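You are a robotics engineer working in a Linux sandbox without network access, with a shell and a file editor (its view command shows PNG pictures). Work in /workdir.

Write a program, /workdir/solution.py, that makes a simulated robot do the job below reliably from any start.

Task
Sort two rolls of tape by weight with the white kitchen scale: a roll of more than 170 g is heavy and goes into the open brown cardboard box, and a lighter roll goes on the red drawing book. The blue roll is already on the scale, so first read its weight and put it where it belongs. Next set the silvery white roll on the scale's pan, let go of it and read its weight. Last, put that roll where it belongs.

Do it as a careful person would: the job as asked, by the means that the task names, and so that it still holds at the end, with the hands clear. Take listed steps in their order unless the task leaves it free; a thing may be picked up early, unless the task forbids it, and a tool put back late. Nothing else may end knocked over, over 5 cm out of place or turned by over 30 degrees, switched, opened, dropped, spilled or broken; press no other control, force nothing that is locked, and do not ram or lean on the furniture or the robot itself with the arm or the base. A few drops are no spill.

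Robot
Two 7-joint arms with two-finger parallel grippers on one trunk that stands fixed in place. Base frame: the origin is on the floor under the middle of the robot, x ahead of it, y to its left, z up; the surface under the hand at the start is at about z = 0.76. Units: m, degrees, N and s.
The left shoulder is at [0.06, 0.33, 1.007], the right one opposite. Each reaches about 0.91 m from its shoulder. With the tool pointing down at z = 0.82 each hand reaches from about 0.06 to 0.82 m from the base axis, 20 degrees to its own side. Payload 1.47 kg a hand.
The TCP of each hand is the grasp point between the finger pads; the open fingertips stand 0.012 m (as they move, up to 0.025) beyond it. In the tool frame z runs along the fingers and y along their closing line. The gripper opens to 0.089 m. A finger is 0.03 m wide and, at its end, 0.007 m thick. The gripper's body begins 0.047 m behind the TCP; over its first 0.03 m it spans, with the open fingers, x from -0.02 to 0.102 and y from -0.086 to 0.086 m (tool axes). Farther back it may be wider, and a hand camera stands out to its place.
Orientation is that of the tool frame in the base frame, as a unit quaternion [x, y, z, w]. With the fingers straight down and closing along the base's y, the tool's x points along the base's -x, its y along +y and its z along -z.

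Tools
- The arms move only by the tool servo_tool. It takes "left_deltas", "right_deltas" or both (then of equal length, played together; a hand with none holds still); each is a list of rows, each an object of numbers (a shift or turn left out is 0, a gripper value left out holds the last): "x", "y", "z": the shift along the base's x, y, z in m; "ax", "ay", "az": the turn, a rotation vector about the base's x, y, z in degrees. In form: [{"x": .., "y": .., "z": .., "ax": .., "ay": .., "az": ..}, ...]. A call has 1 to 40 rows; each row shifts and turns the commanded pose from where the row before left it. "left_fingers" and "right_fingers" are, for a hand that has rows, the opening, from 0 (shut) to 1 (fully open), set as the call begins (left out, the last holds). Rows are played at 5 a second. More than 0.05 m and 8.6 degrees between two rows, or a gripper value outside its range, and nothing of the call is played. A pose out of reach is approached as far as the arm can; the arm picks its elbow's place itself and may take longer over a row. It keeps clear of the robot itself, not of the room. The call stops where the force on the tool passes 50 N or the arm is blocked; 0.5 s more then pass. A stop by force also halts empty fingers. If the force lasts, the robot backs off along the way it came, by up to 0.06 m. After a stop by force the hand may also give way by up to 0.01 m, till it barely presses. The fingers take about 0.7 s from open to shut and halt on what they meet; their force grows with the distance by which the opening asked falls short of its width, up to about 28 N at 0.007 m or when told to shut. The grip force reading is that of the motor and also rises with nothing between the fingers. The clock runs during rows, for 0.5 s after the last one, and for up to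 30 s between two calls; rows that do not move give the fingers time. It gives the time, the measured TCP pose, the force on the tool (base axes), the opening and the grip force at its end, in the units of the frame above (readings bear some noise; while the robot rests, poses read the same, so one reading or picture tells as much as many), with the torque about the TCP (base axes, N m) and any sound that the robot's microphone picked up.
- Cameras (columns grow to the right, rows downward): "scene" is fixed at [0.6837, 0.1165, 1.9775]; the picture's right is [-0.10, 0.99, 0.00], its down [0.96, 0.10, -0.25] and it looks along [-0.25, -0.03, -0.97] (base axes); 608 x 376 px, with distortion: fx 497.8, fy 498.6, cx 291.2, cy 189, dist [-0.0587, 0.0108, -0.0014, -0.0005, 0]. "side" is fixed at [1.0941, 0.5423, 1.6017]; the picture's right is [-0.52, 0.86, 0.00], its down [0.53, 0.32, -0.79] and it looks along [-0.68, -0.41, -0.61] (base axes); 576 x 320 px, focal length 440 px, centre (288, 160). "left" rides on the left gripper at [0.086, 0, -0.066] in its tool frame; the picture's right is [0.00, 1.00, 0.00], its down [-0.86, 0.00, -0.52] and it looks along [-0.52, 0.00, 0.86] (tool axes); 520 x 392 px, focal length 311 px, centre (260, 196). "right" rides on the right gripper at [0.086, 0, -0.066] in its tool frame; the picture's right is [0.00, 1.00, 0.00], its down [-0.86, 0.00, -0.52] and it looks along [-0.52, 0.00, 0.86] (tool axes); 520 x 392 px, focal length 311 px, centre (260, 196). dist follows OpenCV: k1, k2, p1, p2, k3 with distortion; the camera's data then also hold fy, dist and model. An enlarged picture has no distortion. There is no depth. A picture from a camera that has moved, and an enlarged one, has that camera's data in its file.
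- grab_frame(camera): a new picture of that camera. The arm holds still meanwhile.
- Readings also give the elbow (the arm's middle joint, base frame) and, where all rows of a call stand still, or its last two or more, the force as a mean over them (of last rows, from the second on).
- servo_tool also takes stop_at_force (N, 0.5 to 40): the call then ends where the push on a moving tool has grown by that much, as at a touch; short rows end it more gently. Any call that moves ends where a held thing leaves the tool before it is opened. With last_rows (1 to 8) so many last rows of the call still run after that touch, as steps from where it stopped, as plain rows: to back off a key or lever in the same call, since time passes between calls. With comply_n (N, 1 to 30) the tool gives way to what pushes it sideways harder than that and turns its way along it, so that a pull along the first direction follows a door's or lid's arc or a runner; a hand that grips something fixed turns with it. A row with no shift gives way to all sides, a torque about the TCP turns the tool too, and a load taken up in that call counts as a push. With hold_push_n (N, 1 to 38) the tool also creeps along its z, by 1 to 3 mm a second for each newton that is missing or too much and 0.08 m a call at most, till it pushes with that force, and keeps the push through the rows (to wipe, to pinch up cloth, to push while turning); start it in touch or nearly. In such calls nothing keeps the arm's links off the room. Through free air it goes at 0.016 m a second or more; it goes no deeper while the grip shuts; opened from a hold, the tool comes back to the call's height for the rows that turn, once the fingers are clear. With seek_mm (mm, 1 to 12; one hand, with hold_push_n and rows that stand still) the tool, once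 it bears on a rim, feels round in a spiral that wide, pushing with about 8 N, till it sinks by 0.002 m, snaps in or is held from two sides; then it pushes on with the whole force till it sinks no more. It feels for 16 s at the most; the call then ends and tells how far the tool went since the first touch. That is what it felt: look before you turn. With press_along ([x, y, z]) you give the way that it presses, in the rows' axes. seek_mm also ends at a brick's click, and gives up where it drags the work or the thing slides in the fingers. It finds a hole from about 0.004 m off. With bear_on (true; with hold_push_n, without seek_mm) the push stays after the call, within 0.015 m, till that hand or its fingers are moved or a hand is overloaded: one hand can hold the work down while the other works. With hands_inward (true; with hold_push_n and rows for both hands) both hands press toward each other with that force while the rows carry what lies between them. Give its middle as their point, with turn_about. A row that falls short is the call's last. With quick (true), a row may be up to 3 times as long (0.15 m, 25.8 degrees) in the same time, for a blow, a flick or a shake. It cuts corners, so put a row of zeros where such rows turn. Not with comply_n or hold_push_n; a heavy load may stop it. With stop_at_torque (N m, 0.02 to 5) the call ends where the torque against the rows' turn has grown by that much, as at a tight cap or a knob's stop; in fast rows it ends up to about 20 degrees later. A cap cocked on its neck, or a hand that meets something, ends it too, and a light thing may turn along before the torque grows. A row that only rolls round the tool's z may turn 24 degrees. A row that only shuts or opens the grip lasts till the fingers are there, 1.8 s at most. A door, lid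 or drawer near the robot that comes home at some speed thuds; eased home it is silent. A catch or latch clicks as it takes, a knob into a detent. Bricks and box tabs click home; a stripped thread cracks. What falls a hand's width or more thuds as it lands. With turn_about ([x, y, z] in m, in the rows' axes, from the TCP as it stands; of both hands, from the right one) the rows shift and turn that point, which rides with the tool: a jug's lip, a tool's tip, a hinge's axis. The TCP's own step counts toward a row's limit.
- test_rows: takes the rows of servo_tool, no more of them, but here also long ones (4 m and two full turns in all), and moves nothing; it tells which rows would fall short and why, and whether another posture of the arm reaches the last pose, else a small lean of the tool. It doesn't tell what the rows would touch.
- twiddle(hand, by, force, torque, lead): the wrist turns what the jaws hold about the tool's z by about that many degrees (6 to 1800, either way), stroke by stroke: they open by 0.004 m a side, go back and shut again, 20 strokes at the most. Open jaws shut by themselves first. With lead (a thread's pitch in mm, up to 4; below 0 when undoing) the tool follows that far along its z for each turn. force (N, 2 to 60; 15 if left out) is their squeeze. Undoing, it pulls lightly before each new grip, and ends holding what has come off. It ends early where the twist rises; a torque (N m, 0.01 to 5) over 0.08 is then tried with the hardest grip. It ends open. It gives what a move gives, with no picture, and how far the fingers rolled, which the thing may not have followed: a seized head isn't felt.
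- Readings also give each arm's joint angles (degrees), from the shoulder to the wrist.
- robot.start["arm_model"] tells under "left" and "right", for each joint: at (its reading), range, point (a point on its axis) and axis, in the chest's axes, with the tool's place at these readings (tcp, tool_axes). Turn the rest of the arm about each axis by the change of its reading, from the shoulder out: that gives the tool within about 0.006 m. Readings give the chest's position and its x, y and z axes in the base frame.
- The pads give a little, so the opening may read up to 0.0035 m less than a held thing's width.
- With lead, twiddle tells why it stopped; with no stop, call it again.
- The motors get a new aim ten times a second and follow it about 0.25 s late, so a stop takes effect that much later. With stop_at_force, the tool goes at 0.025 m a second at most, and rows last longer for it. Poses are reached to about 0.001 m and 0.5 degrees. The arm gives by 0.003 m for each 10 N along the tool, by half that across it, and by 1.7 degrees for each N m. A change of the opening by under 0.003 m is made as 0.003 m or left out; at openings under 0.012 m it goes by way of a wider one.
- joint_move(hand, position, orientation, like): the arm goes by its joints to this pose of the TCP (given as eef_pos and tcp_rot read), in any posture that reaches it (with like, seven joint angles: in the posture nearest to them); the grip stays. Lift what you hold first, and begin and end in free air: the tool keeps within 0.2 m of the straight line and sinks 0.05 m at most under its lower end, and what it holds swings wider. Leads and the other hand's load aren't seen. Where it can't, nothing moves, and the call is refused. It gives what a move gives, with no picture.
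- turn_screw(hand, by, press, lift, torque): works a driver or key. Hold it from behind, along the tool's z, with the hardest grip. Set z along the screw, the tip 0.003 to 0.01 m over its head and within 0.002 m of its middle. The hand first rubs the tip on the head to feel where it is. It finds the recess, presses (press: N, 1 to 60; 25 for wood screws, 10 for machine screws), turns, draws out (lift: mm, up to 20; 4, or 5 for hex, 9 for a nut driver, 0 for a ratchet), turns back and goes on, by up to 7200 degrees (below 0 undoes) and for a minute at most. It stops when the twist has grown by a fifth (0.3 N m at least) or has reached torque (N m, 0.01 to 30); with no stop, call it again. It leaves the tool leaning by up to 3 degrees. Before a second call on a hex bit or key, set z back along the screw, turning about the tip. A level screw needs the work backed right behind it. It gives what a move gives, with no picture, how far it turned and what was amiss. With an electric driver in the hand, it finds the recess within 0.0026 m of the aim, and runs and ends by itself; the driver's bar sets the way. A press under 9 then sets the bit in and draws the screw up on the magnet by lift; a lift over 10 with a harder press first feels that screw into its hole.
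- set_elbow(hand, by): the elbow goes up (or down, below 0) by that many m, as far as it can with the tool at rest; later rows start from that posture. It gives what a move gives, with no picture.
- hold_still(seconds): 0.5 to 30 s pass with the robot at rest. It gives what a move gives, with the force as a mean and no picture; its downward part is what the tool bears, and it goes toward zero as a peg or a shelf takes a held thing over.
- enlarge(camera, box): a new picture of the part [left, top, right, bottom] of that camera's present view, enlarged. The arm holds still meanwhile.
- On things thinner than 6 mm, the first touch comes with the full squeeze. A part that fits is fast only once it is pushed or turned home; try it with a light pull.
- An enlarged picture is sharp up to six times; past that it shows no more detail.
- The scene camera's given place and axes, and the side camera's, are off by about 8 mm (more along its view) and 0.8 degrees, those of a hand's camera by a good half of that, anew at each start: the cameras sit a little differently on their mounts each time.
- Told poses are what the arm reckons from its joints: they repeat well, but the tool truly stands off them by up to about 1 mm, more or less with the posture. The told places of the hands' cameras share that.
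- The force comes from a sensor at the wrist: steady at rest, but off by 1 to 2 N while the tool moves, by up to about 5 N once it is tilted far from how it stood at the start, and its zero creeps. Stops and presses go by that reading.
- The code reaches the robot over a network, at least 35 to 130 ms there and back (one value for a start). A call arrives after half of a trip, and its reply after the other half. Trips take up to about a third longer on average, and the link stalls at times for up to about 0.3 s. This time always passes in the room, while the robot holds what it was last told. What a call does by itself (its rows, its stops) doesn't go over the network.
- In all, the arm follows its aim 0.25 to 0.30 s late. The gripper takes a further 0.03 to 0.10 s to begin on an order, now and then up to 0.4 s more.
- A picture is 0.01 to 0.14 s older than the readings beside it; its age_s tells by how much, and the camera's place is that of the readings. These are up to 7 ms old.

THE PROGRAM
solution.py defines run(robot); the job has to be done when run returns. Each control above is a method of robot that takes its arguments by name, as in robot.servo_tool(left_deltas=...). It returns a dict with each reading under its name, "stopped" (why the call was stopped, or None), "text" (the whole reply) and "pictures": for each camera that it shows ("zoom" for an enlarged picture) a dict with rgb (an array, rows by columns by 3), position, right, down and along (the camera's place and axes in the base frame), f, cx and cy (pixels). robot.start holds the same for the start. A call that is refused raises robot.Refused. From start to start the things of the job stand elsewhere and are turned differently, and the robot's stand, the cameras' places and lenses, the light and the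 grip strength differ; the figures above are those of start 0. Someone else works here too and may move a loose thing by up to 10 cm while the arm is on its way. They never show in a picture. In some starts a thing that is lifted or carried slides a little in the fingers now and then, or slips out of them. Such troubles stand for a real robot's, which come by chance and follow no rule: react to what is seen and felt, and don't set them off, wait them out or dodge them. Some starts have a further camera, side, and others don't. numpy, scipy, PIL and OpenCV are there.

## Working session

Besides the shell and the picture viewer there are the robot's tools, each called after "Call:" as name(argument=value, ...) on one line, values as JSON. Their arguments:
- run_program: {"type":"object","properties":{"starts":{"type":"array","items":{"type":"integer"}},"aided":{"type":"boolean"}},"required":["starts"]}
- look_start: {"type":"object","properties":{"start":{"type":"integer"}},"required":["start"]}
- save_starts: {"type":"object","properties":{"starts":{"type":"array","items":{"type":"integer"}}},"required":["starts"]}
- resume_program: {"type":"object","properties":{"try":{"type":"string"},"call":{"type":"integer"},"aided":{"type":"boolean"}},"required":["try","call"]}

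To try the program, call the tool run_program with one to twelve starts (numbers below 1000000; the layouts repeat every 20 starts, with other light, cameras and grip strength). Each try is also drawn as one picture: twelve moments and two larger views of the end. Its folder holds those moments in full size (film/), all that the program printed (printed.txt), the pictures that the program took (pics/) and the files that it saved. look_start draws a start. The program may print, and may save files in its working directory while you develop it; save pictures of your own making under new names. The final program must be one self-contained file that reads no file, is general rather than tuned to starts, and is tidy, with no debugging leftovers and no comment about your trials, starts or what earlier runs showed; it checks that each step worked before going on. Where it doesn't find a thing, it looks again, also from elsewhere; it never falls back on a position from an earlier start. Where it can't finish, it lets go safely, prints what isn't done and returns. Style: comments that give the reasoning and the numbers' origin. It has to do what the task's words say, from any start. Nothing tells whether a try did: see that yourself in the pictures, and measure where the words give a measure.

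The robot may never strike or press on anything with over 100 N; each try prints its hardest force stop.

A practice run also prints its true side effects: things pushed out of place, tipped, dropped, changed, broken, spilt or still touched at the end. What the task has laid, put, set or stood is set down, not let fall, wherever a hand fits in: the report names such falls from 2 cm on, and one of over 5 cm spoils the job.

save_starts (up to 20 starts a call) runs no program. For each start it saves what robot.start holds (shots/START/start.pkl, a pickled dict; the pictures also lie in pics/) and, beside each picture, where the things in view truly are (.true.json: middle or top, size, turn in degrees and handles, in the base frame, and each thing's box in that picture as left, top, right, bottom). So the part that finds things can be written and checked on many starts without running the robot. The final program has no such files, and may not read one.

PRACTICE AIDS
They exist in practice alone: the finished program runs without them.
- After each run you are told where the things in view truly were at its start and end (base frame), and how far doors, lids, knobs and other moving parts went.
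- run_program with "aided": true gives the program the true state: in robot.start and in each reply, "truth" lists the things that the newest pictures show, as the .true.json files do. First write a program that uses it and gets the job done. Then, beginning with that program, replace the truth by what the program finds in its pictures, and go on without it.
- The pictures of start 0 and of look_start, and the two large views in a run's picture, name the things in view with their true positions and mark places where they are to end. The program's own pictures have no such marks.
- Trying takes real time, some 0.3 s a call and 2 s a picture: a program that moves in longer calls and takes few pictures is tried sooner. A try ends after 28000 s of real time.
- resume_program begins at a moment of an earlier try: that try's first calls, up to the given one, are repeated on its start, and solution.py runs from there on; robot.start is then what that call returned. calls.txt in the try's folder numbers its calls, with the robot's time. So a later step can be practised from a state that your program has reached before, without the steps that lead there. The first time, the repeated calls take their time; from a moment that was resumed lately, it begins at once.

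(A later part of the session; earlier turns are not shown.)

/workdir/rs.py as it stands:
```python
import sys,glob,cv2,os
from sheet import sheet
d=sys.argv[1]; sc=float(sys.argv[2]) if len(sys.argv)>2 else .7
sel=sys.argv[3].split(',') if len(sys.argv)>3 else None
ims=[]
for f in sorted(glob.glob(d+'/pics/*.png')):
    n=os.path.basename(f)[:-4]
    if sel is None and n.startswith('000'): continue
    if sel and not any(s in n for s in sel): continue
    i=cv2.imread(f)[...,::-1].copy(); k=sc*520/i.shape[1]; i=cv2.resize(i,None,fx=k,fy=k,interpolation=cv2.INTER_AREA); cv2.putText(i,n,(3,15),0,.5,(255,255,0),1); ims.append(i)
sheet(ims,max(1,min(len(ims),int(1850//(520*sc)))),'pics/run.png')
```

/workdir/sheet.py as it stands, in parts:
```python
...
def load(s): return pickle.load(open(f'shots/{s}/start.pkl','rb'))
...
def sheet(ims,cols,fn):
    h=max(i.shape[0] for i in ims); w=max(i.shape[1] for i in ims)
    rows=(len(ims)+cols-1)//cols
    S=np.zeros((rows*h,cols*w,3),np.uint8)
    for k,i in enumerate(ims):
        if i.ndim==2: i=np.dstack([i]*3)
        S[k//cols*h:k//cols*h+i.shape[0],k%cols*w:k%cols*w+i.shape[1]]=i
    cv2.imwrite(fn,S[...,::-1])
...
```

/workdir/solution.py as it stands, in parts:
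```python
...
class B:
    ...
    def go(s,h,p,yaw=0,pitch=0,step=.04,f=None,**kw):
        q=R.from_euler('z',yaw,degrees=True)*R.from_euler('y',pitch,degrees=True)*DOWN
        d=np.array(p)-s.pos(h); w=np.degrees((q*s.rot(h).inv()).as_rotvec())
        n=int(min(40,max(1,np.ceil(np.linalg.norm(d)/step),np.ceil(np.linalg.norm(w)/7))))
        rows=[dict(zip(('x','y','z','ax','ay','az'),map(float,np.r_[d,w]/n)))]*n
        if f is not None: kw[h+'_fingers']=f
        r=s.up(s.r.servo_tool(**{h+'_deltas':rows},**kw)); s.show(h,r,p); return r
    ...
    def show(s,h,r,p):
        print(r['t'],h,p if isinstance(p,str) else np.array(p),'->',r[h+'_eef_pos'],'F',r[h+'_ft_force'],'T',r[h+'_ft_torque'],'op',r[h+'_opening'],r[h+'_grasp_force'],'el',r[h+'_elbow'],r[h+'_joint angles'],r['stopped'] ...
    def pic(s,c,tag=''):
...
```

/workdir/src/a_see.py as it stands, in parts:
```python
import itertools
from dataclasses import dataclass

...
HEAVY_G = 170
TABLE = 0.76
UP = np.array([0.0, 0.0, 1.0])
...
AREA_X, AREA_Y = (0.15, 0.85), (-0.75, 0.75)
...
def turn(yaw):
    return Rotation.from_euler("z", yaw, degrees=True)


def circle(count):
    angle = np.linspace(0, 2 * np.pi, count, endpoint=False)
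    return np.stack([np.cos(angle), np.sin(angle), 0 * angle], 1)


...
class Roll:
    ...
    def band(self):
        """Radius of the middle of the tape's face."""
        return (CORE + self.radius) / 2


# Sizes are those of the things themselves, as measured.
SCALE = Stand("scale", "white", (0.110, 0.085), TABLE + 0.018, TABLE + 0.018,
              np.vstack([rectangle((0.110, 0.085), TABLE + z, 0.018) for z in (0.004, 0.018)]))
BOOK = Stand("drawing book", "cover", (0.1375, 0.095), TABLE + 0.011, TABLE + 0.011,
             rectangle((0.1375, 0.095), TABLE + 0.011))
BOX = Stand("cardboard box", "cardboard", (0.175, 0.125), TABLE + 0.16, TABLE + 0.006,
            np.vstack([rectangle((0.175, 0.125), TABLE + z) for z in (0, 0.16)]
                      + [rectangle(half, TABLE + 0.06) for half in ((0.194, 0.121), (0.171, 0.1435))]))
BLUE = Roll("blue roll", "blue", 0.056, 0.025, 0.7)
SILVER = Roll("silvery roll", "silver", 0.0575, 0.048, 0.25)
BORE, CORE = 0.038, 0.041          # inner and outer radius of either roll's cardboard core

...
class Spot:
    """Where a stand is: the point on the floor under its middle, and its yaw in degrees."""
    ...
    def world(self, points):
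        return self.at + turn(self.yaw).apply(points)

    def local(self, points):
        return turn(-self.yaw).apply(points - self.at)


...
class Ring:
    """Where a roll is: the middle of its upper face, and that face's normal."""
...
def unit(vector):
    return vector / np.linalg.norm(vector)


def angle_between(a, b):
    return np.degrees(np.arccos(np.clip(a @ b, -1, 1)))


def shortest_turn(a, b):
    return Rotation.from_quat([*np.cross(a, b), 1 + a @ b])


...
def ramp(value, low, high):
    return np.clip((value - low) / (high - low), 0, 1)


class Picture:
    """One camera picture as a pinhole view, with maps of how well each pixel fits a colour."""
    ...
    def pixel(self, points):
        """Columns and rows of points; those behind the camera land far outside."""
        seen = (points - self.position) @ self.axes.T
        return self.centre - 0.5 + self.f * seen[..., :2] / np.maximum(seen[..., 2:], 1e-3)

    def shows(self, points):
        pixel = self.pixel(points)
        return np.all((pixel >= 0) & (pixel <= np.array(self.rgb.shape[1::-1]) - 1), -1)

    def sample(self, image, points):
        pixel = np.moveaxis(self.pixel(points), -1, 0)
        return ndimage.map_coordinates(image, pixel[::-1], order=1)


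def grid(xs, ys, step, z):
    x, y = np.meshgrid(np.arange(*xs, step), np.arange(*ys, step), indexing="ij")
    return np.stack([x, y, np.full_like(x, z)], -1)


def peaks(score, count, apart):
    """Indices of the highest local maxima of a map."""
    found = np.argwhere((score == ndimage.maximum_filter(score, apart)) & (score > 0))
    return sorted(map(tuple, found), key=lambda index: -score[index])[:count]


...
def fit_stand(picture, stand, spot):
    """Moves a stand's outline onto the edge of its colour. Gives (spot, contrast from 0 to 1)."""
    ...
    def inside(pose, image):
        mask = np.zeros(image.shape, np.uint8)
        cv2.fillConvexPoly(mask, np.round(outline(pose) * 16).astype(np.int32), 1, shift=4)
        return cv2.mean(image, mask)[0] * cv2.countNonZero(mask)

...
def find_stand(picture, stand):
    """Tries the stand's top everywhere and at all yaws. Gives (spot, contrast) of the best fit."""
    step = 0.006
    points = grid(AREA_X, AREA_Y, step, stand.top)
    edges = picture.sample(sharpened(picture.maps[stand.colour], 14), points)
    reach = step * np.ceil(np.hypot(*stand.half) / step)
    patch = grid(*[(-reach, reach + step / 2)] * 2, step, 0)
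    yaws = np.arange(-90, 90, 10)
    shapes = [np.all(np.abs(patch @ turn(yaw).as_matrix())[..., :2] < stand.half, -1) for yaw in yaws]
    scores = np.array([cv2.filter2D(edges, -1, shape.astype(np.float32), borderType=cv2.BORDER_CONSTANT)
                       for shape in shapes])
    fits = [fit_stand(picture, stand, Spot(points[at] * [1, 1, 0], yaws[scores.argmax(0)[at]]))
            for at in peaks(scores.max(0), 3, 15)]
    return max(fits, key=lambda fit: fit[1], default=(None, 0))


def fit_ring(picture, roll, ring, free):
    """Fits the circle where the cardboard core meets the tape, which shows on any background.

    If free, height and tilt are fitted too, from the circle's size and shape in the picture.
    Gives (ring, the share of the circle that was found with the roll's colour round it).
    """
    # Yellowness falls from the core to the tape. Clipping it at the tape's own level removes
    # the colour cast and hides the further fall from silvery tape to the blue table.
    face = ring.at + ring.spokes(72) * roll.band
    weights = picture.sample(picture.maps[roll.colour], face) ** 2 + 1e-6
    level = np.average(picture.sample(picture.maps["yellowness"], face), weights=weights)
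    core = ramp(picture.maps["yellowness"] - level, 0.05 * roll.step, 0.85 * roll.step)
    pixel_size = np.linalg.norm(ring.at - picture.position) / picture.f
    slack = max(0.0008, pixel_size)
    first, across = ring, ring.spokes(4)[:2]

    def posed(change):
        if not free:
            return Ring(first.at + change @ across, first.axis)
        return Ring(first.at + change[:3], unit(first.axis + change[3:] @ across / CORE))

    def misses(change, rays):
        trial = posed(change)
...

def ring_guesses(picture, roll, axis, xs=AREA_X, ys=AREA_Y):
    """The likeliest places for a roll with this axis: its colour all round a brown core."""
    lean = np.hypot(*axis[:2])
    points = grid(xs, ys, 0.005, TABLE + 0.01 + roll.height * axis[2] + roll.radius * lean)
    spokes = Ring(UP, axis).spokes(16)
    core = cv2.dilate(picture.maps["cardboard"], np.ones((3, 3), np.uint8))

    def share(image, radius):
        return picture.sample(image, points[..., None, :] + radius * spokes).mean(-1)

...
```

```bash
cd /workdir; python - <<'E'
s=open('src/a_see.py').read()
s=s.replace('def fit_ring(picture, roll, ring, free):','def fit_ring(picture, roll, ring):')
s=s.replace('''    If free, height and tilt are fitted too, from the circle's size and shape in the picture.
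''','''    Within 0.4 m the circle's size and shape tell height and tilt too; farther off they are kept.
''')
s=s.replace('''    pixel_size = np.linalg.norm(ring.at - picture.position) / picture.f
    slack = max(0.0008, pixel_size)
''','''    distance = np.linalg.norm(ring.at - picture.position)
    free = distance < 0.4
    slack = max(0.0008, distance / picture.f)
''')
a=s.index('def ring_guesses')
s=s[:a]+'''def ring_guesses(picture, roll, axis, near):
    """The likeliest places for a roll with this axis: its colour all round a brown core."""
    xs, ys = (AREA_X, AREA_Y) if near is None else ((v - 0.14, v + 0.14) for v in near[:2])
    lean = np.hypot(*axis[:2])
    points = grid(xs, ys, 0.005, TABLE + 0.01 + roll.height * axis[2] + roll.radius * lean)
    spokes = Ring(UP, axis).spokes(16)
    core = cv2.dilate(picture.maps["cardboard"], np.ones((3, 3), np.uint8))

    def share(image, radius):
        return picture.sample(image, points[..., None, :] + radius * spokes).mean(-1)

    score = share(picture.maps[roll.colour], roll.band) ** 2 * share(core, BORE - 0.002)
    return [(score[at], Ring(points[at], axis)) for at in peaks(score, 4, 9)]


def find_roll(picture, roll, near=None):
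    """Gives the roll's Ring, or None. It is sought lying flat, then leaning ever more."""
    for lean, ways in ((0, 1), (30, 6), (60, 9), (90, 12)):
        axes = np.cos(np.radians(lean)) * UP + np.sin(np.radians(lean)) * circle(ways)
        guesses = [guess for axis in axes for guess in ring_guesses(picture, roll, axis, near)
                   if guess[1].axis @ unit(picture.position - guess[1].at) > 0.35]
        fits = [fit_ring(picture, roll, ring) for _, ring in sorted(guesses, key=lambda g: -g[0])[:4]]
        ring, share = max(fits, key=lambda fit: fit[1], default=(None, 0))
        if share > 0.55:
            return ring
    return None


# The display's type face, each glyph cropped and shrunk to 8 by 12 cells.
GLYPH_NAMES = "0123456789g"
GLYPH_SHEET = """
..+###.. ..+##... .++##+.. ..+##+.. ....+#+. .######. ..+##+.. +####### ..+##+.. .++##+.. .+###.##
.######. +####... .##++##. .##++##. ...+##+. +#+++++. .+#++##. +++++### .##++##. .##++#+. +##++###
+#+..+#+ ##.##... +#+..+#+ +#+..+#+ ...++#+. +#+..... +#+..++. .....+#+ +#+..+#+ +#+..+#+ ##+..+##
##+..+## +..##... .....+#+ .....+#+ ..+#+#+. +#+..... +#...... .....##. +#+..+#+ ##...+#+ ##....##
##+..+## ...##... .....+#+ .....+#. ..#+.#+. +#++#++. ##.+++.. ....+#+. .#+..+#. ##...+#+ ##....##
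##....## ...##... ....+##. ...##+.. .++..#+. +##++##+ ##+####. ....#+.. .+####+. +#+..+## ##+..+##
##....## ...##... ...+##.. ...+##+. .#+..#+. +++..+#+ ##+..+#+ ...+#+.. .##++##. .####+## +##..###
##...+## ...##... ..+#+... .....+#+ ++...#+. ......## ##....## ...##... +#+..+#+ ..+++.#+ .####+##
##+..+## ...##... .+#+.... .+....## ######## ......## +#+...## ..+#+... ##....## .....+#+ ..++..##
+##..##+ ...##... +#+..... ##+..+## +++++#++ +#+..+#+ +#+..+#+ ..##+... +#+..+#+ +#+..+#+ .+...+##
.######. +++##+++ ###+++++ +##++##+ .....#+. +##+###. .##++##. ..##.... +##++##+ .##+##+. +##++##+
..+##+.. ######## ######## .++###+. .....#+. .++##+.. ..+##++. ..##.... .++##++. ..+#++.. .+####+.
"""
GLYPHS = np.array([[".+#".index(cell) for cell in "".join(GLYPH_SHEET.split()[k::len(GLYPH_NAMES)])]
                   for k in range(len(GLYPH_NAMES))])


def display_patch(spot):
    """Points over the 60 by 24 mm display and a margin, 4 to the mm, laid out as its text reads."""
    patch = grid((-0.018, 0.018), (-0.038, 0.038), 0.00025, 0)[::-1, ::-1] + DISPLAY
    return spot.world(patch.reshape(-1, 3)).reshape(patch.shape)


def read_display(picture, spot):
    """Gives the grams that the scale at this spot shows, or None unless the whole text is clear."""
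    image = picture.sample(picture.rgb[..., 1], display_patch(spot))
    middle = image[32:-32, 48:-48]
    paper, black = np.percentile(middle, (65, 2))
    if paper - black < 15:
        return None
    ink = ramp(image, paper, black)
    # Glyphs are 11 to 15 mm high; what touches the patch's edge is no part of the text.
    boxes = [(rows, columns) for rows, columns in ndimage.find_objects(ndimage.label(ink > 0.5)[0])
             if 35 < rows.stop - rows.start < 75 and 0 < columns.start and columns.stop < ink.shape[1]]
    boxes.sort(key=lambda box: box[1].start)
    text = ""
    for box in boxes:
        cells = cv2.resize(ink[box], (8, 12), interpolation=cv2.INTER_AREA)
        likeness = np.corrcoef(cells.ravel(), GLYPHS)[0, 1:]
        second, best = np.sort(likeness)[-2:]
        text += GLYPH_NAMES[likeness.argmax()] if best > 0.8 and best - second > 0.05 else "?"
    if not (text.endswith("g") and text[:-1].isdigit()):
        return None
    # The text is centred, so a hidden leading digit would put it 5.5 mm to one side.
    off_centre = (boxes[0][1].start + boxes[-1][1].stop - ink.shape[1]) / 2 * 0.00025
    return int(text[:-1]) if abs(off_centre) < 0.004 else None
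'''
s=s.replace('''BORE, CORE =''','''PAN = np.array([0.018, 0, SCALE.top])        # middles, in the scale's own axes
DISPLAY = np.array([-0.088, 0, SCALE.top])
BORE, CORE =''')
a=s.index('    fits = [fit_stand(picture, stand, Spot(points[at]'); b=s.index('def fit_ring')
s=s[:a]+'''    fits = [fit_stand(picture, stand, Spot(points[at] * [1, 1, 0], yaws[scores.argmax(0)[at]]))
            for at in peaks(scores.max(0), 3, 15)]
    spot, contrast = max(fits, key=lambda fit: fit[1], default=(None, 0))
    # The stand itself gives 0.4 or more, other things of its colour 0.15 at most.
    return spot if contrast > 0.27 else None


'''+s[b:]
s=s.replace('"""Tries the stand\'s top everywhere and at all yaws. Gives (spot, contrast) of the best fit."""','"""Gives the stand\'s Spot, or None. Its top is tried everywhere and at all yaws."""')
s=s.replace('import itertools\n','')
open('src/a_see.py','w').write(s)
E
cat > src/b_move.py <<'E'


# ---------------------------------------------------------------- moving

DOWN = Rotation.from_quat([0, 1, 0, 0])
CAMERA = np.array([0.086, 0, -0.066])    # in the tool's axes
FULL_OPENING = 0.089
TIPS = 0.025                             # how far the fingertips reach beyond the TCP
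TOUCH_N = 3                              # just over the force reading's error while moving


class Mishap(Exception):
    """A step went wrong in a way that another try may mend."""


class Failure(Exception):
    """The job can't be finished."""


@dataclass
class Pose:
    """The TCP's place, the tool's yaw, and the direction from the fingers up to the wrist."""
    at: np.ndarray
    yaw: float
    axis: np.ndarray

    @property
    def rotation(self):
        return shortest_turn(UP, self.axis) * turn(self.yaw) * DOWN

    def at_height(self, z):
        return Pose(np.array([*self.at[:2], z]), self.yaw, self.axis)

    def backed(self, distance):
        return Pose(self.at + distance * self.axis, self.yaw, self.axis)

    def toward(self, other, share):
        return Pose(self.at + share * (other.at - self.at), self.yaw + share * (other.yaw - self.yaw),
                    unit(self.axis + share * (other.axis - self.axis)))

    def gap(self, other):
        """Metres and degrees to another pose."""
        return (np.linalg.norm(other.at - self.at),
                np.hypot(other.yaw - self.yaw, angle_between(self.axis, other.axis)))


def rows_through(poses, step):
    """Servo rows along straight lines from pose to pose, well within the 8.6 degrees of a row."""
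    path = poses[:1]
    for start, end in zip(poses, poses[1:]):
        metres, degrees = start.gap(end)
        count = int(np.ceil(max(metres / step, degrees / 7, 1)))
        path += [start.toward(end, (k + 1) / count) for k in range(count)]
    changes = [[*(b.at - a.at), *(b.rotation * a.rotation.inv()).as_rotvec(degrees=True)]
               for a, b in zip(path, path[1:])]
    return [dict(zip(("x", "y", "z", "ax", "ay", "az"), map(float, change))) for change in changes]


class Hand:
    """One arm with its gripper and camera."""

    def __init__(self, robot, name, side):
        self.robot, self.name, self.side = robot, name, side
        self.readings = robot.start
        self.shoulder = np.array([0.06, 0.33 * side])
        self.camera_shift = np.zeros(3)     # how far the camera sits off its told place, in tool axes
        # Out to its own side and high up, the arm is clear of the other one and of all views.
        self.rest = Pose(np.array([0.33, 0.47 * side, 1.2]), 60 * side, UP)

    @property
    def pose(self):
        rotation = Rotation.from_quat(self.readings[f"{self.name}_tcp_rot"])
        axis = -rotation.apply(UP)
        yaw = (shortest_turn(axis, UP) * rotation * DOWN.inv()).as_rotvec(degrees=True)[2]
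        # The yaw is counted within the wrist's range, so that no turn runs into the wrist's stop.
        yaw = self.side * ((self.side * yaw + 110) % 360 - 110)
        return Pose(np.array(self.readings[f"{self.name}_eef_pos"]), yaw, axis)

    @property
    def opening(self):
        return self.readings[f"{self.name}_opening"]

    def distance(self, point):
        return np.linalg.norm(point[:2] - self.shoulder)

    def yaw_at(self, point, twist=60):
        """The yaw over a point. The wrist's stop lies at a twist of about 0 from the arm's line."""
        dx, dy = point[:2] - self.shoulder
        return np.degrees(np.arctan2(dy, dx)) + self.side * twist

    def servo(self, rows, **options):
        """Plays rows and gives why they were stopped, or None."""
        for first in range(0, len(rows), 40):
            self.readings = self.robot.servo_tool(**{f"{self.name}_deltas": rows[first:first + 40]}, **options)
            if self.readings["stopped"]:
                break
        return self.readings["stopped"]

    def grip(self, opening):
        self.servo([{"x": 0}], **{f"{self.name}_fingers": opening / FULL_OPENING})

    def is_at(self, pose):
        metres, degrees = self.pose.gap(pose)
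        return metres < 0.005 and degrees < 3

    def move(self, *poses, step=0.04):
        stopped = self.servo(rows_through([self.pose, *poses], step))
        if not self.is_at(poses[-1]):
            raise Mishap(f"the {self.name} hand fell short ({stopped or 'out of reach'})")

    def feel(self, pose, step):
        """Goes toward a pose, at 5 steps a second at most. Gives whether it touched something."""
        return bool(self.servo(rows_through([self.pose, pose], step), stop_at_force=TOUCH_N))

    def travel(self, goal, level=BOX.top + 0.07):
        """Goes up, across at the level (by default over the tallest thing) or higher, and down."""
        start = self.pose
        if not self.is_at(goal):
            level = max(level, min(start.at[2], goal.at[2]))
            self.move(start.at_height(max(level, start.at[2])), goal.at_height(max(level, goal.at[2])), goal)

    def view(self, point, back, height, yaw):
        """The pose whose camera is so far back from a point and above it, and has it in clear view.

        That is 20 degrees off the tool's z: midway between the picture's top and the fingers.
        """
        pitch = np.arctan2(back, height) - np.radians(20)
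        pose = Pose(np.zeros(3), yaw, turn(yaw).apply([-np.sin(pitch), 0, np.cos(pitch)]))
        pose.at = point + turn(yaw).apply([-back, 0, height]) - pose.rotation.apply(CAMERA)
        return pose

    def corrected(self, data):
        return Picture({**data, "position": data["position"] + self.pose.rotation.apply(self.camera_shift)})

    def picture(self):
        return self.corrected(self.robot.grab_frame(camera=self.name)["pictures"][self.name])

    def enlarged(self, box):
        return self.corrected(self.robot.enlarge(camera=self.name, box=box)["pictures"]["zoom"])
E
cat > src/c_job.py <<'E'


# ---------------------------------------------------------------- the job

TRIES = 6
REACH = 0.67          # from the shoulder, seen from above, with the tool pointing down
WALL_OPENING = 0.062  # leaves 2 cm on either side of a roll's 2 cm wall
# Outlines in the tool's axes: the gripper's body with the camera, and the finger on the +y side.
BODY = grid((-0.045, 0.116), (-0.086, 0.087), 0.0053, 0).reshape(-1, 3)
FINGER = grid((-0.015, 0.016), (WALL_OPENING / 2, WALL_OPENING / 2 + 0.016), 0.015, 0).reshape(-1, 3)


def outside(points, half):
    """How far points lie outside a rectangle round the origin; below 0 inside."""
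    beyond = np.abs(points[..., :2]) - half
    return np.linalg.norm(np.maximum(beyond, 0), axis=-1) + np.minimum(beyond.max(-1), 0)


def apart(a, b):
    return np.linalg.norm((a - b)[..., :2], axis=-1)


class Job:
    def __init__(self, robot):
        self.robot = robot
        self.left, self.right = self.hands = Hand(robot, "left", 1), Hand(robot, "right", -1)
        self.places = {}     # the Spot or Ring where each thing was last seen
        self.holder = None   # the hand that is shut on a roll

    # ---- looking

    def use(self, hand):
        """Makes room for a hand."""
        other = self.left if hand is self.right else self.right
        other.travel(other.rest)
        return hand

    def nearest(self, *points):
        return min(self.hands, key=lambda hand: max(hand.distance(point) for point in points))

    def look_down(self, point, height, hand=None, twist=60):
        hand = self.use(hand or self.nearest(point))
        hand.travel(hand.view(point, 0.2 * height, height, hand.yaw_at(point, twist)))
        return hand.picture()

    def overviews(self):
        """Pictures of the whole table: from above, by the fixed cameras, then at a slant."""
        for hand in self.hands:
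            self.use(hand).travel(hand.view(np.array([0.41, 0.27 * hand.side, TABLE]), 0.1, 0.57, 10 * hand.side))
            yield hand.picture()
        self.use(self.left)
        for camera in ("scene", "side"):
            if camera in self.robot.start["pictures"]:
                yield Picture(self.robot.grab_frame(camera=camera)["pictures"][camera])
        for hand in self.hands:
            for y, yaw in ((0.0, 0), (0.3, 90), (0.0, 70), (0.5, 45), (0.3, 140)):
                point = np.array([0.47, y * hand.side, TABLE])
                try:
                    self.use(hand).travel(hand.view(point, 0.22, 0.42, yaw * hand.side))
                except Mishap:
                    continue
                yield hand.picture()

    def note(self, picture, thing):
        """Notes where the picture shows a thing, and gives whether it does."""
        place = (find_roll if isinstance(thing, Roll) else find_stand)(picture, thing)
        if place is not None:
            self.places[thing] = place
        return place is not None

    def search(self, *things):
        for picture in self.overviews():
            things = [thing for thing in things if not self.note(picture, thing)]
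            if not things:
                return
        raise Failure("can't find the " + " or the ".join(thing.name for thing in things))

    def locate(self, thing):
        """Looks straight at a thing, from as near as shows it whole; searches if it has gone."""
        height = 0.26 if isinstance(thing, Roll) else 0.36 + thing.top - TABLE
        for twist in (60, 60, 20, 100):
            expected = np.array([*self.places[thing].at[:2], TABLE + 0.03])
            if not self.note(self.look_down(expected, height, twist=twist), thing):
                self.search(thing)
            elif apart(self.places[thing].at, expected) < 0.05:
                return self.places[thing]
        raise Failure(f"can't get a clear view of the {thing.name}")

    def support(self, point):
        """The stand under a point, or None for the bare table."""
        for stand in (BOX, SCALE, BOOK):
            if outside(self.places[stand].local(point), stand.half) < 0:
                return stand
        return None

    def floor(self, point):
        stand = self.support(point)
        return stand.floor if stand else TABLE

    def calibrate(self, hand, roll):
        """Finds how far the hand's camera sits off its told place (up to 15 mm).

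        That error turns with the tool, while a flat roll stays where it is, at a known height.
        """
        for _ in range(2):
            point, equations, seen = self.places[roll].at, [], []
            for twist in (105, 65, 25):
                if self.note(self.look_down(point, 0.24, hand, twist), roll) and self.places[roll].tilt < 4:
                    ring = self.places[roll]
                    equations.append(np.hstack([np.eye(3)[:, :2], -hand.pose.rotation.as_matrix()]))
                    seen.append(ring.at - (self.floor(ring.at) + roll.height) * UP)
            if len(seen) == 3:
                solution, misfit = np.linalg.lstsq(np.vstack(equations), np.hstack(seen), rcond=None)[:2]
                print("DBG calib", hand.name, np.round(solution[2:] * 1000, 1), np.round(np.sqrt(misfit) * 1000, 1))
                # A larger misfit means that the roll was moved between two views.
                if misfit[0] < 0.004 ** 2:
                    hand.camera_shift += solution[2:]
                    return
        # Without it the grasp and the places still have room enough, only less to spare.

    # ---- weighing

    def weigh(self, roll):
        """Reads the roll's weight. Views are at a slant, as the display glares from straight above."""
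        for hand, back, yaw in ((self.right, 0.115, 0), (self.right, 0.17, -20), (self.left, 0.12, 10),
                                (self.right, 0.06, -45), (self.left, 0.06, 45), (self.right, 0.115, 0)):
            display = self.places[SCALE].world(DISPLAY)
            self.use(hand).travel(hand.view(display, back, 0.25, yaw))
            picture = hand.picture()
            if not (self.note(picture, SCALE) and self.note(picture, roll)):
                self.locate(SCALE)
                self.locate(roll)
            elif not self.lies_at(roll, SCALE, PAN):
                self.put(roll, SCALE, PAN)
            elif (grams := self.steady_reading(hand, picture)) is not None:
                print(f"The {roll.name} weighs {grams} g.")
                return grams
        raise Failure(f"can't read the weight of the {roll.name}")

    def steady_reading(self, hand, picture):
        """The weight once two readings a second apart agree, or None."""
        pixels = picture.pixel(display_patch(self.places[SCALE]).reshape(-1, 3))
        size = picture.rgb.shape[1::-1]
        box = [int(v) for v in np.clip([pixels.min(0) - 15, pixels.max(0) + 15], 0, size).ravel()]
        last = None
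        for _ in range(4):
            grams = read_display(hand.enlarged(box), self.places[SCALE])
            if grams and last and abs(grams - last) <= 2 and (grams > HEAVY_G) == (last > HEAVY_G):
                return grams
            last = grams
            self.robot.hold_still(seconds=1)
        return None

    # ---- choosing how to hold a roll

    def room(self, roll, centre, pose, side):
        """The gap round a hand that has its fingers astride the wall of a roll at this centre."""
        body = pose.at + pose.rotation.apply(BODY)
        finger = pose.at + pose.rotation.apply(FINGER * side)
        under, box = self.support(centre), self.places[BOX]
        if under is BOX:
            return -outside(box.local(body), BOX.half).max() - 0.005
        # The box's flaps hang out by 2 cm, and other tall things stand at the table's ends.
        gaps = [outside(box.local(body), BOX.half).min() - 0.02, 0.55 - np.abs(body[:, 1]).max()]
        gaps += [outside(self.places[stand].local(finger), stand.half).min()
                 for stand in (SCALE, BOOK) if stand is not under]
        gaps += [apart(finger, self.places[other].at).min() - other.radius
                 for other in (BLUE, SILVER) if other is not roll]
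        if under is SCALE:
            gaps.append(apart(finger, self.places[SCALE].world(TARE)).min() - 0.015)
        return min(gaps)

    def stance(self, hand, roll, centres, side):
        """Picks a centre (the first is preferred) and a yaw. Gives (merit, centre, yaw).

        Room counts up to 3.5 cm; beyond that an easy twist of the wrist decides.
        """
        options = []
        for centre in centres:
            for twist in range(15, 166, 10):
                pose = Pose(centre, hand.yaw_at(centre, twist), UP)
                pose.at = centre + pose.rotation.apply([0, side * roll.grip_radius, 0])
                merit = (min(self.room(roll, centre, pose, side), 0.035, REACH - hand.distance(pose.at))
                         - 0.00005 * abs(twist - 60) - 0.1 * apart(centre, centres[0]))
                options.append((merit, centre, pose.yaw))
        return max(options, key=lambda option: option[0])

    def grasp_pose(self, roll, side, yaw):
        """One finger in the bore, one outside, their tips a quarter of its height above its foot."""
        ring = self.places[roll]
        if ring.tilt < 4:
            ring = Ring(np.array([*ring.at[:2], self.floor(ring.at) + roll.height]), UP)
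        pose = Pose(ring.at, yaw, ring.axis)
        pose.at = ring.at + pose.rotation.apply([0, side * roll.grip_radius, 0.75 * roll.height - TIPS])
        return pose

    # ---- handling

    def is_unmoved(self, hand, roll, within):
        """Looks from where the hand is, and notes the roll's place anew if it shows."""
        picture, before = hand.picture(), self.places[roll]
        ring, share = fit_ring(picture, roll, before)
        # From close by the fingers hide up to half of the circle.
        if share < 0.35:
            ring = find_roll(picture, roll, before.at)
        self.places[roll] = ring or before
        return ring is not None and apart(ring.at, before.at) < within

    def pick(self, hand, roll, side, yaw):
        """Grips the roll's wall and gives the roll's Ring in the tool's axes."""
        self.use(hand).travel(self.grasp_pose(roll, side, yaw).backed(0.13))
        if not self.is_unmoved(hand, roll, 0.015):
            raise Mishap(f"the {roll.name} isn't where it was")
        # The last look is from where the fingertips are 1.5 cm above the roll.
        pose, ring = self.grasp_pose(roll, side, yaw), self.places[roll]
        if hand.feel(pose.backed(0.75 * roll.height + 0.015), 0.005):
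            raise Mishap(f"something is in the way above the {roll.name}")
        if not self.is_unmoved(hand, roll, 0.008):
            raise Mishap(f"the {roll.name} isn't where it was")
        hand.grip(WALL_OPENING)
        if hand.feel(pose, 0.003):
            raise Mishap(f"the fingers met something at the {roll.name}")
        hand.grip(0)
        self.holder = hand
        self.check_grip(roll)
        top = 0.75 * roll.height - TIPS
        return Ring(np.array([0, -side * roll.grip_radius, -top]), -UP)

    def check_grip(self, roll):
        print("DBG grip", self.holder.opening, self.holder.readings["t"])
        if abs(self.holder.opening - roll.wall) > 0.009:
            raise Mishap(f"the {roll.name} isn't in the fingers")

    def feel_held(self, roll, held):
        """The held roll's Ring in the tool's axes, as the camera now sees it; it may have slid."""
        self.check_grip(roll)
        pose = self.holder.pose
        expected = Ring(pose.at + pose.rotation.apply(held.at), pose.rotation.apply(held.axis))
        ring, share = fit_ring(self.holder.picture(), roll, expected)
        print("DBG held", round(share, 2), np.round((ring.at - expected.at) * 1000, 1), round(ring.tilt, 1))
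        if share < 0.3:
            return held
        return Ring(pose.rotation.inv().apply(ring.at - pose.at), pose.rotation.inv().apply(ring.axis))

    def set_down(self, roll, held, centre, yaw):
        """Carries the held roll to a centre and lowers it there till it rests, then lets go."""
        hand, start = self.holder, self.holder.pose
        floor = self.floor(centre)

        def resting_pose():
            pose = Pose(centre, yaw, UP)
            pose.axis = shortest_turn(pose.rotation.apply(held.axis), UP).apply(UP)
            pose.at = np.array([*centre[:2], floor + roll.height]) - pose.rotation.apply(held.at)
            return pose

        # The roll goes as low as is safe: 3.5 cm over the other roll, or over the box if near it.
        way = self.places[BOX].local(np.linspace(start.at, centre, 20))
        highest = BOX.top if outside(way, BOX.half).min() < 0.12 else SCALE.top + SILVER.height
        level = highest + 0.035 + roll.height + held.at[2]
        hand.move(start.at_height(level), step=0.025)
        self.check_grip(roll)
        hand.move(resting_pose().at_height(level), step=0.03)
        held = self.feel_held(roll, held)
        pose = resting_pose()
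        hand.move(pose.at_height(level))
        if not hand.feel(pose.backed(0.015), 0.005):
            hand.feel(pose.backed(-0.012), 0.0015)
        self.check_grip(roll)
        early = hand.pose.at[2] - pose.at[2]
        print("DBG touch", round(early * 1000, 1), hand.readings[hand.name + "_ft_force"])
        if early > 0.02:
            raise Mishap(f"the {roll.name} met something on its way down")
        self.release()
        self.places[roll] = Ring(np.array([*centre[:2], floor + roll.height]), UP)

    def release(self):
        """Opens just clear of the wall and draws the fingers straight out of the roll."""
        hand, self.holder = self.holder, None
        hand.grip(0.048)
        hand.move(hand.pose.backed(0.07), step=0.02)
        hand.grip(FULL_OPENING)

    def recover(self):
        """Leaves both hands empty, open and above everything. A held roll is first set down."""
        if self.holder:
            if self.holder.opening > 0.008:
                self.holder.feel(self.holder.pose.at_height(TABLE), 0.004)
            self.release()
        for hand in self.hands:
            if hand.pose.at[2] < BOX.top + 0.07:
                hand.move(hand.pose.at_height(BOX.top + 0.07), step=0.03)
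            if hand.opening < 0.08:
                hand.grip(FULL_OPENING)

    def transfer(self, roll, stand, place):
        """One go at taking the roll to a place, which is given in the stand's own axes."""
        spot = self.locate(stand)
        ring = self.locate(roll)
        # In the box the roll may lie up to 3 cm off its middle line, to make room for the hand.
        shifts = (0, -0.015, 0.015, -0.03, 0.03) if stand is BOX else (0,)
        centres = [spot.world(place + [0, shift, 0]) for shift in shifts]
        hand = self.nearest(ring.at, centres[0])
        plans = [(side, self.stance(hand, roll, [ring.at], side), self.stance(hand, roll, centres, side))
                 for side in (1, -1)]
        side, taking, putting = max(plans, key=lambda p: 2 * min(p[1][0], p[2][0]) + p[1][0] + p[2][0])
        print("DBG plan", hand.name, side, round(taking[0], 3), round(taking[2]), round(putting[0], 3), round(putting[2]))
        held = self.pick(hand, roll, side, taking[2])
        self.set_down(roll, held, *putting[1:])

    def lies_at(self, roll, stand, place):
        """Whether the roll, as last seen, lies flat and wholly on or in the stand."""
        ring = self.places[roll]
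        where = self.places[stand].local(ring.at)
        if stand is SCALE:
            # Farther off the pan's middle it would begin to hide the display.
            return ring.tilt < 5 and apart(where, place) < 0.025
        return ring.tilt < 5 and outside(where, stand.half) < 0.01 - roll.radius

    def put(self, roll, stand, place):
        for _ in range(TRIES):
            try:
                self.transfer(roll, stand, place)
                if self.confirm(roll, stand, place):
                    return
                print(f"The {roll.name} doesn't lie as it should; trying again.")
            except Mishap as mishap:
                print(f"Trying again, as {mishap}.")
                self.recover()
        raise Failure(f"can't get the {roll.name} to the {stand.name}")

    def confirm(self, roll, stand, place):
        self.locate(roll)
        self.locate(stand)
        return self.lies_at(roll, stand, place)

    def sort(self, undone):
        """Does the job, striking each step off the list when it is checked."""
        self.search(SCALE, BOOK, BOX, BLUE, SILVER)
        blue_home = BOX if self.weigh(BLUE) > HEAVY_G else BOOK
        undone.pop(0)
        for hand in (self.left, self.right):
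            self.calibrate(hand, BLUE)
        goals = {BLUE: (blue_home, np.zeros(3))}
        self.put(BLUE, *goals[BLUE])
        undone.pop(0)
        self.put(SILVER, SCALE, PAN)
        silver_home = BOX if self.weigh(SILVER) > HEAVY_G else BOOK
        undone.pop(0)
        goals[SILVER] = (silver_home, np.zeros(3))
        if silver_home is blue_home:
            # Side by side, with 2 cm between them, both just fit on the book.
            aside = np.array([0.068, 0, 0])
            goals = {BLUE: (blue_home, aside), SILVER: (silver_home, -aside)}
            self.put(BLUE, *goals[BLUE])
        self.put(SILVER, *goals[SILVER])
        undone.pop(0)
        # The blue roll has been out of sight for a while.
        if not self.confirm(BLUE, *goals[BLUE]):
            self.put(BLUE, *goals[BLUE])
        undone.pop(0)
        for hand in self.hands:
            hand.travel(hand.rest)


def run(robot):
    job = Job(robot)
    undone = ["weigh the blue roll", "put the blue roll away", "weigh the silvery roll",
              "put the silvery roll away", "check the result"]
    try:
        job.sort(undone)
        print("Both rolls are sorted.")
    except (Failure, Mishap, robot.Refused) as trouble:
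        print(f"Stopped: {trouble}. Not done: {', '.join(undone) or 'park the hands'}.")
        try:
            job.recover()
        except (Mishap, robot.Refused) as further:
            print(f"The hands may not be clear: {further}.")
E
python - <<'E'
s=open('/workdir/src/a_see.py').read()
s=s.replace('''        return (CORE + self.radius) / 2
''','''        return (CORE + self.radius) / 2

    @property
    def wall(self):
        return self.radius - BORE

    @property
    def grip_radius(self):
        """Radius of the wall's middle, where the TCP goes."""
        return (BORE + self.radius) / 2
''').replace('''DISPLAY = np.array([-0.088, 0, SCALE.top])
''','''DISPLAY = np.array([-0.088, 0, SCALE.top])
TARE = np.array([-0.086, -0.055, SCALE.top])
''')
open('/workdir/src/a_see.py','w').write(s)
E
cat > build.sh <<'E'
#!/bin/sh
cd /workdir; cat src/a_see.py src/b_move.py src/c_job.py > solution.py
[ "$1" = final ] && sed -i '/"DBG /d' solution.py
python -c "import runpy; runpy.run_path('solution.py')" && wc -l solution.py
E
chmod +x build.sh; cp solution.py collect.py; ./build.sh
cat > t6.py <<'E'
import glob,pickle,json,cv2,numpy as np
from solution import *
D={int(f.split('start')[1].split('/')[0]):pickle.load(open(f,'rb')) for f in sorted(glob.glob('runs/007_*/data.pkl'))}
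print([read_display(Picture(d['zoom'][0]),find_stand(Picture(d['disp'][0]),SCALE)) for d in D.values()])
print([read_display(Picture(d['disp'][0]),find_stand(Picture(d['disp'][0]),SCALE)) for d in D.values()])
def ld(f):
    j=json.load(open(f[:-4]+'.json')); j['rgb']=cv2.imread(f)[...,::-1]; return j
print([read_display(Picture(ld(f)),Spot(np.array([.428-.016,-.03,0]),0)) for f in sorted(glob.glob('runs/004_start4/pics/*_right.png'))])
print([read_display(Picture(ld(f)),Spot(np.array([.428-.016,-.03,0]),0)) for f in sorted(glob.glob('runs/004_start4/pics/*_zoom.png'))])
n=np.corrcoef(GLYPHS); np.fill_diagonal(n,0); print(n.max(1).round(2))
E
python t6.py
```

```text
878 solution.py
[100, 100, 100, 100, 100, 100, 100, 100, 100, 100, 100, 100]
[100, 100, 100, 100, 100, 100, 100, 100, 100, 100, 100, 100]
[100, 100, None, None, None, None, None, None, None, None, None, None, None, None, None, None, None, None, None, None, None, None, None, None, None, None, None, None, None, None, None, None]
[None, None, None, None, None, None, None, None, None, None, None, None, None, None, None, None, None, None, None, None, None, None, None, None, None, None, None, None, None, None]
[0.64 0.3  0.54 0.71 0.15 0.64 0.65 0.36 0.71 0.62 0.6 ]
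```

```bash
cd /workdir; cat > t7.py <<'E'
import glob,json,cv2,numpy as np
from solution import *
from sheet import sheet
def ld(f):
    j=json.load(open(f[:-4]+'.json')); j['rgb']=cv2.imread(f)[...,::-1]; return j
sp=Spot(np.array([.428-.016,-.03,0]),0)
ims=[]
for f in sorted(glob.glob('runs/004_start4/pics/*_right.png'))[1::3]:
    P=Picture(ld(f)); ims.append(P.sample(P.rgb[...,1],display_patch(sp)).astype('u1'))
sheet(ims,6,'pics/run.png')
E
python t7.py
```

```text
(no output)
```

View /workdir/pics/run.png

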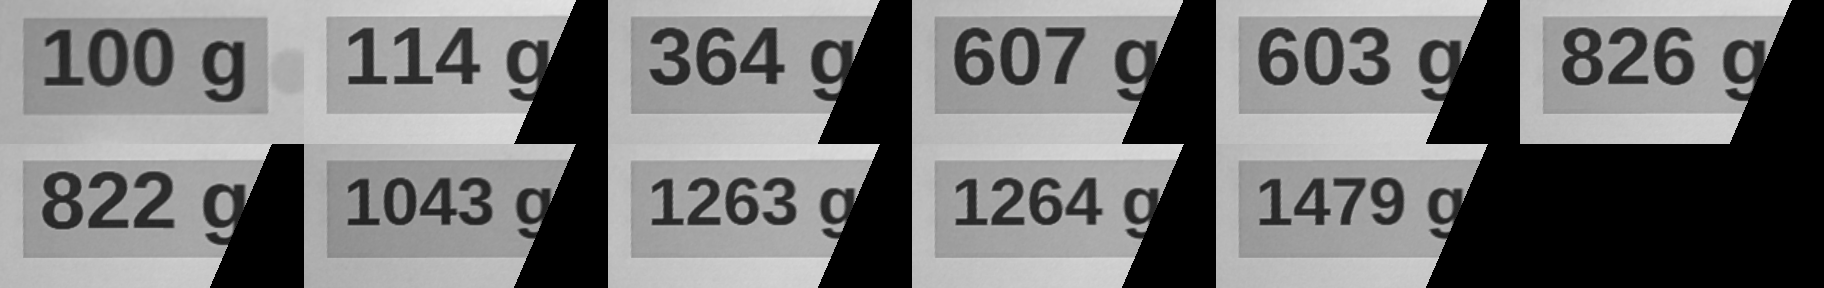

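Call:
run_program(starts=[1])

```text
start 1: the program ran to its end; ended at 192 s after 113 calls; force stops 0; side effects: none; picture: runs/008_start1/film.png
truly, at the start (base frame, m): masking tape middle [0.378, -0.08, 0.79], turned -90.0 degrees; drawing book middle [0.324, -0.293, 0.765], turned -92.0 degrees; duct tape middle [0.39, 0.101, 0.784], turned 40.0 degrees; kitchen scale pan top [0.378, -0.08, 0.778], turned -90.0 degrees; open cardboard box middle [0.382, 0.377, 0.84], turned 0.0 degrees
truly, at the end (base frame, m): masking tape middle [0.326, -0.291, 0.783], turned -120.0 degrees; drawing book middle [0.324, -0.293, 0.765], turned -92.0 degrees; duct tape middle [0.38, 0.404, 0.79], turned 63.0 degrees; kitchen scale pan top [0.378, -0.08, 0.778], turned -90.0 degrees; open cardboard box middle [0.382, 0.377, 0.84], turned 0.0 degrees; fan rotor middle [0.557, 0.698, 1.022], turned to -0.0 degrees (shut 0.0, open 360.0); fan dial middle [0.584, 0.745, 1.195], turned to 0.0 degrees (shut 0.0, open 90.0); castor fan middle [0.585, 0.747, 0.999], turned -120.0 degrees
truly, parts that move: fan rotor turns from 0 (shut) to 360 (open) degrees: -0 at the start, -0 to -0 on the way, -0 at the end; fan dial turns from 0 (shut) to 90 (open) degrees: 0 at the start, 0 to 0 on the way, 0 at the end; kitchen scale tare button slides from 0 (shut) to 2 (open) mm: -0 at the start, -0 to -0 on the way, -0 at the end; first castor fork turns from 0 (shut) to 360 (open) degrees: -0 at the start, -0 to -0 on the way, -0 at the end; first castor wheel turns from 0 (shut) to 360 (open) degrees: -0 at the start, -0 to -0 on the way, -0 at the end; second castor fork turns from 0 (shut) to 360 (open) degrees: -0 at the start, -0 to -0 on the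 way, -0 at the end; second castor wheel turns from 0 (shut) to 360 (open) degrees: 0 at the start, 0 to 0 on the way, 0 at the end
The blue roll weighs 100 g.
DBG calib left [-3.5 -5.1 -2.3] [0.9]
DBG calib right [ 2.2 -3.9 -1.5] [0.5]
DBG plan right 1 0.035 -17 0.035 -47
DBG grip 0.0192 59.1
DBG grip 0.0192 60.5
DBG grip 0.0192 62.7
DBG held 0.79 [ 2.   0.3 -3.8] 0.7
DBG grip 0.0192 70.2
DBG touch -1.1 [-0.2, 0.2, -0.3]
DBG plan left 1 0.033 70 0.035 3
DBG grip 0.022 99.9
DBG grip 0.022 101.5
DBG grip 0.022 104.3
DBG held 0.5 [ 0.4  0.5 -5.8] 0.2
DBG grip 0.0217 111.6
DBG touch -1.3 [-0.2, 0.1, -2.0]
The silvery roll weighs 240 g.
DBG plan left 1 0.035 3 0.031 89
DBG grip 0.022 157.2
DBG grip 0.022 159.3
DBG grip 0.022 162.9
DBG held 0.4 [-2.   0.6 -2.2] 0.2
DBG grip 0.022 174.7
DBG touch -1.1 [-0.4, 0.5, -2.2]
Both rolls are sorted.
```

View /workdir/runs/008_start1/film.png

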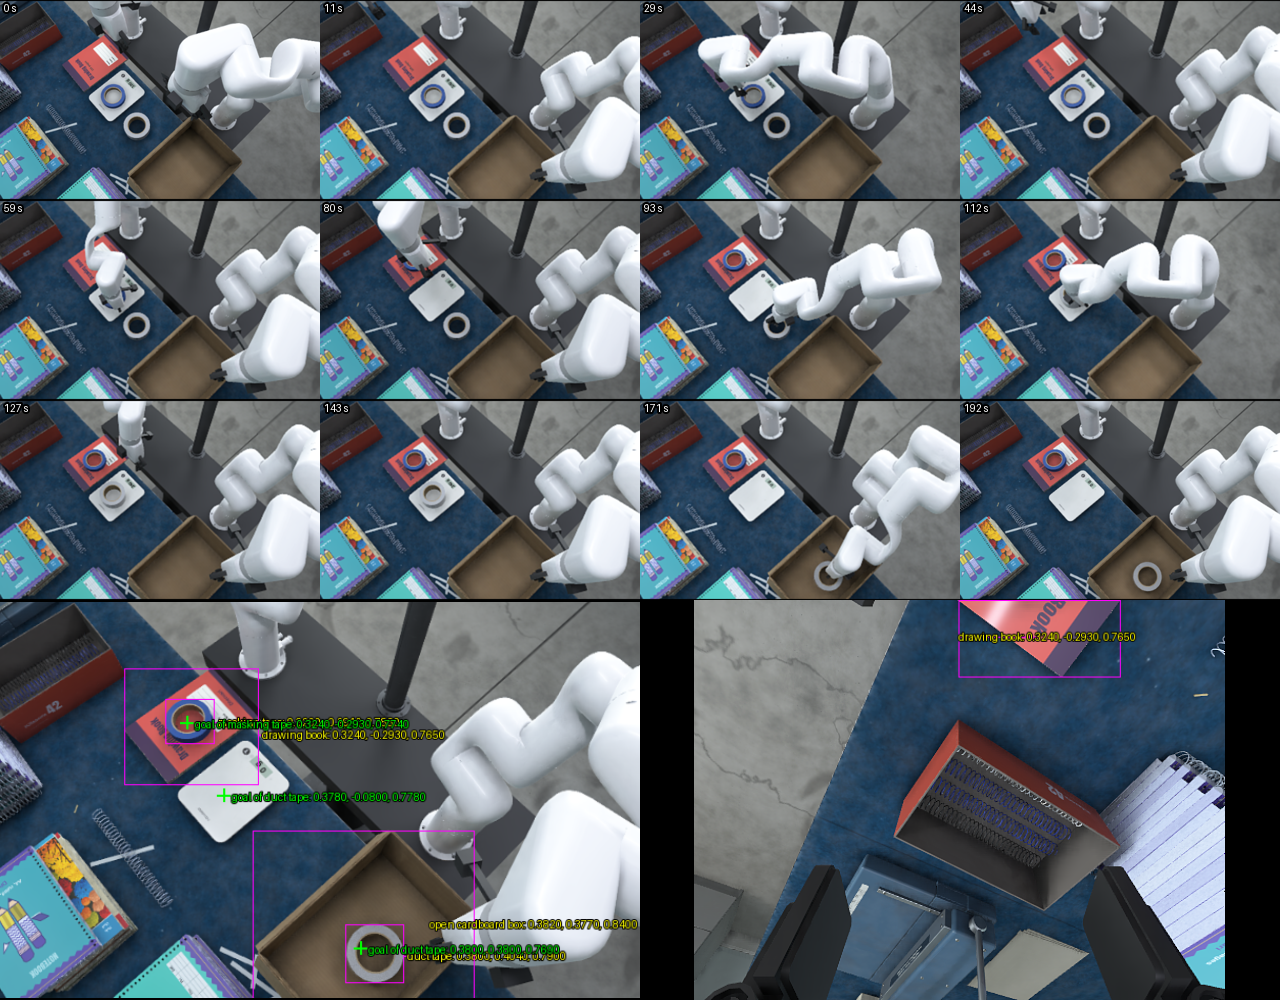

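```bash
cd /workdir; python rs.py runs/008_start1 0.5; ls runs/008_start1
```

```text
calls.txt
film
film.png
pics
printed.txt
solution.py
```

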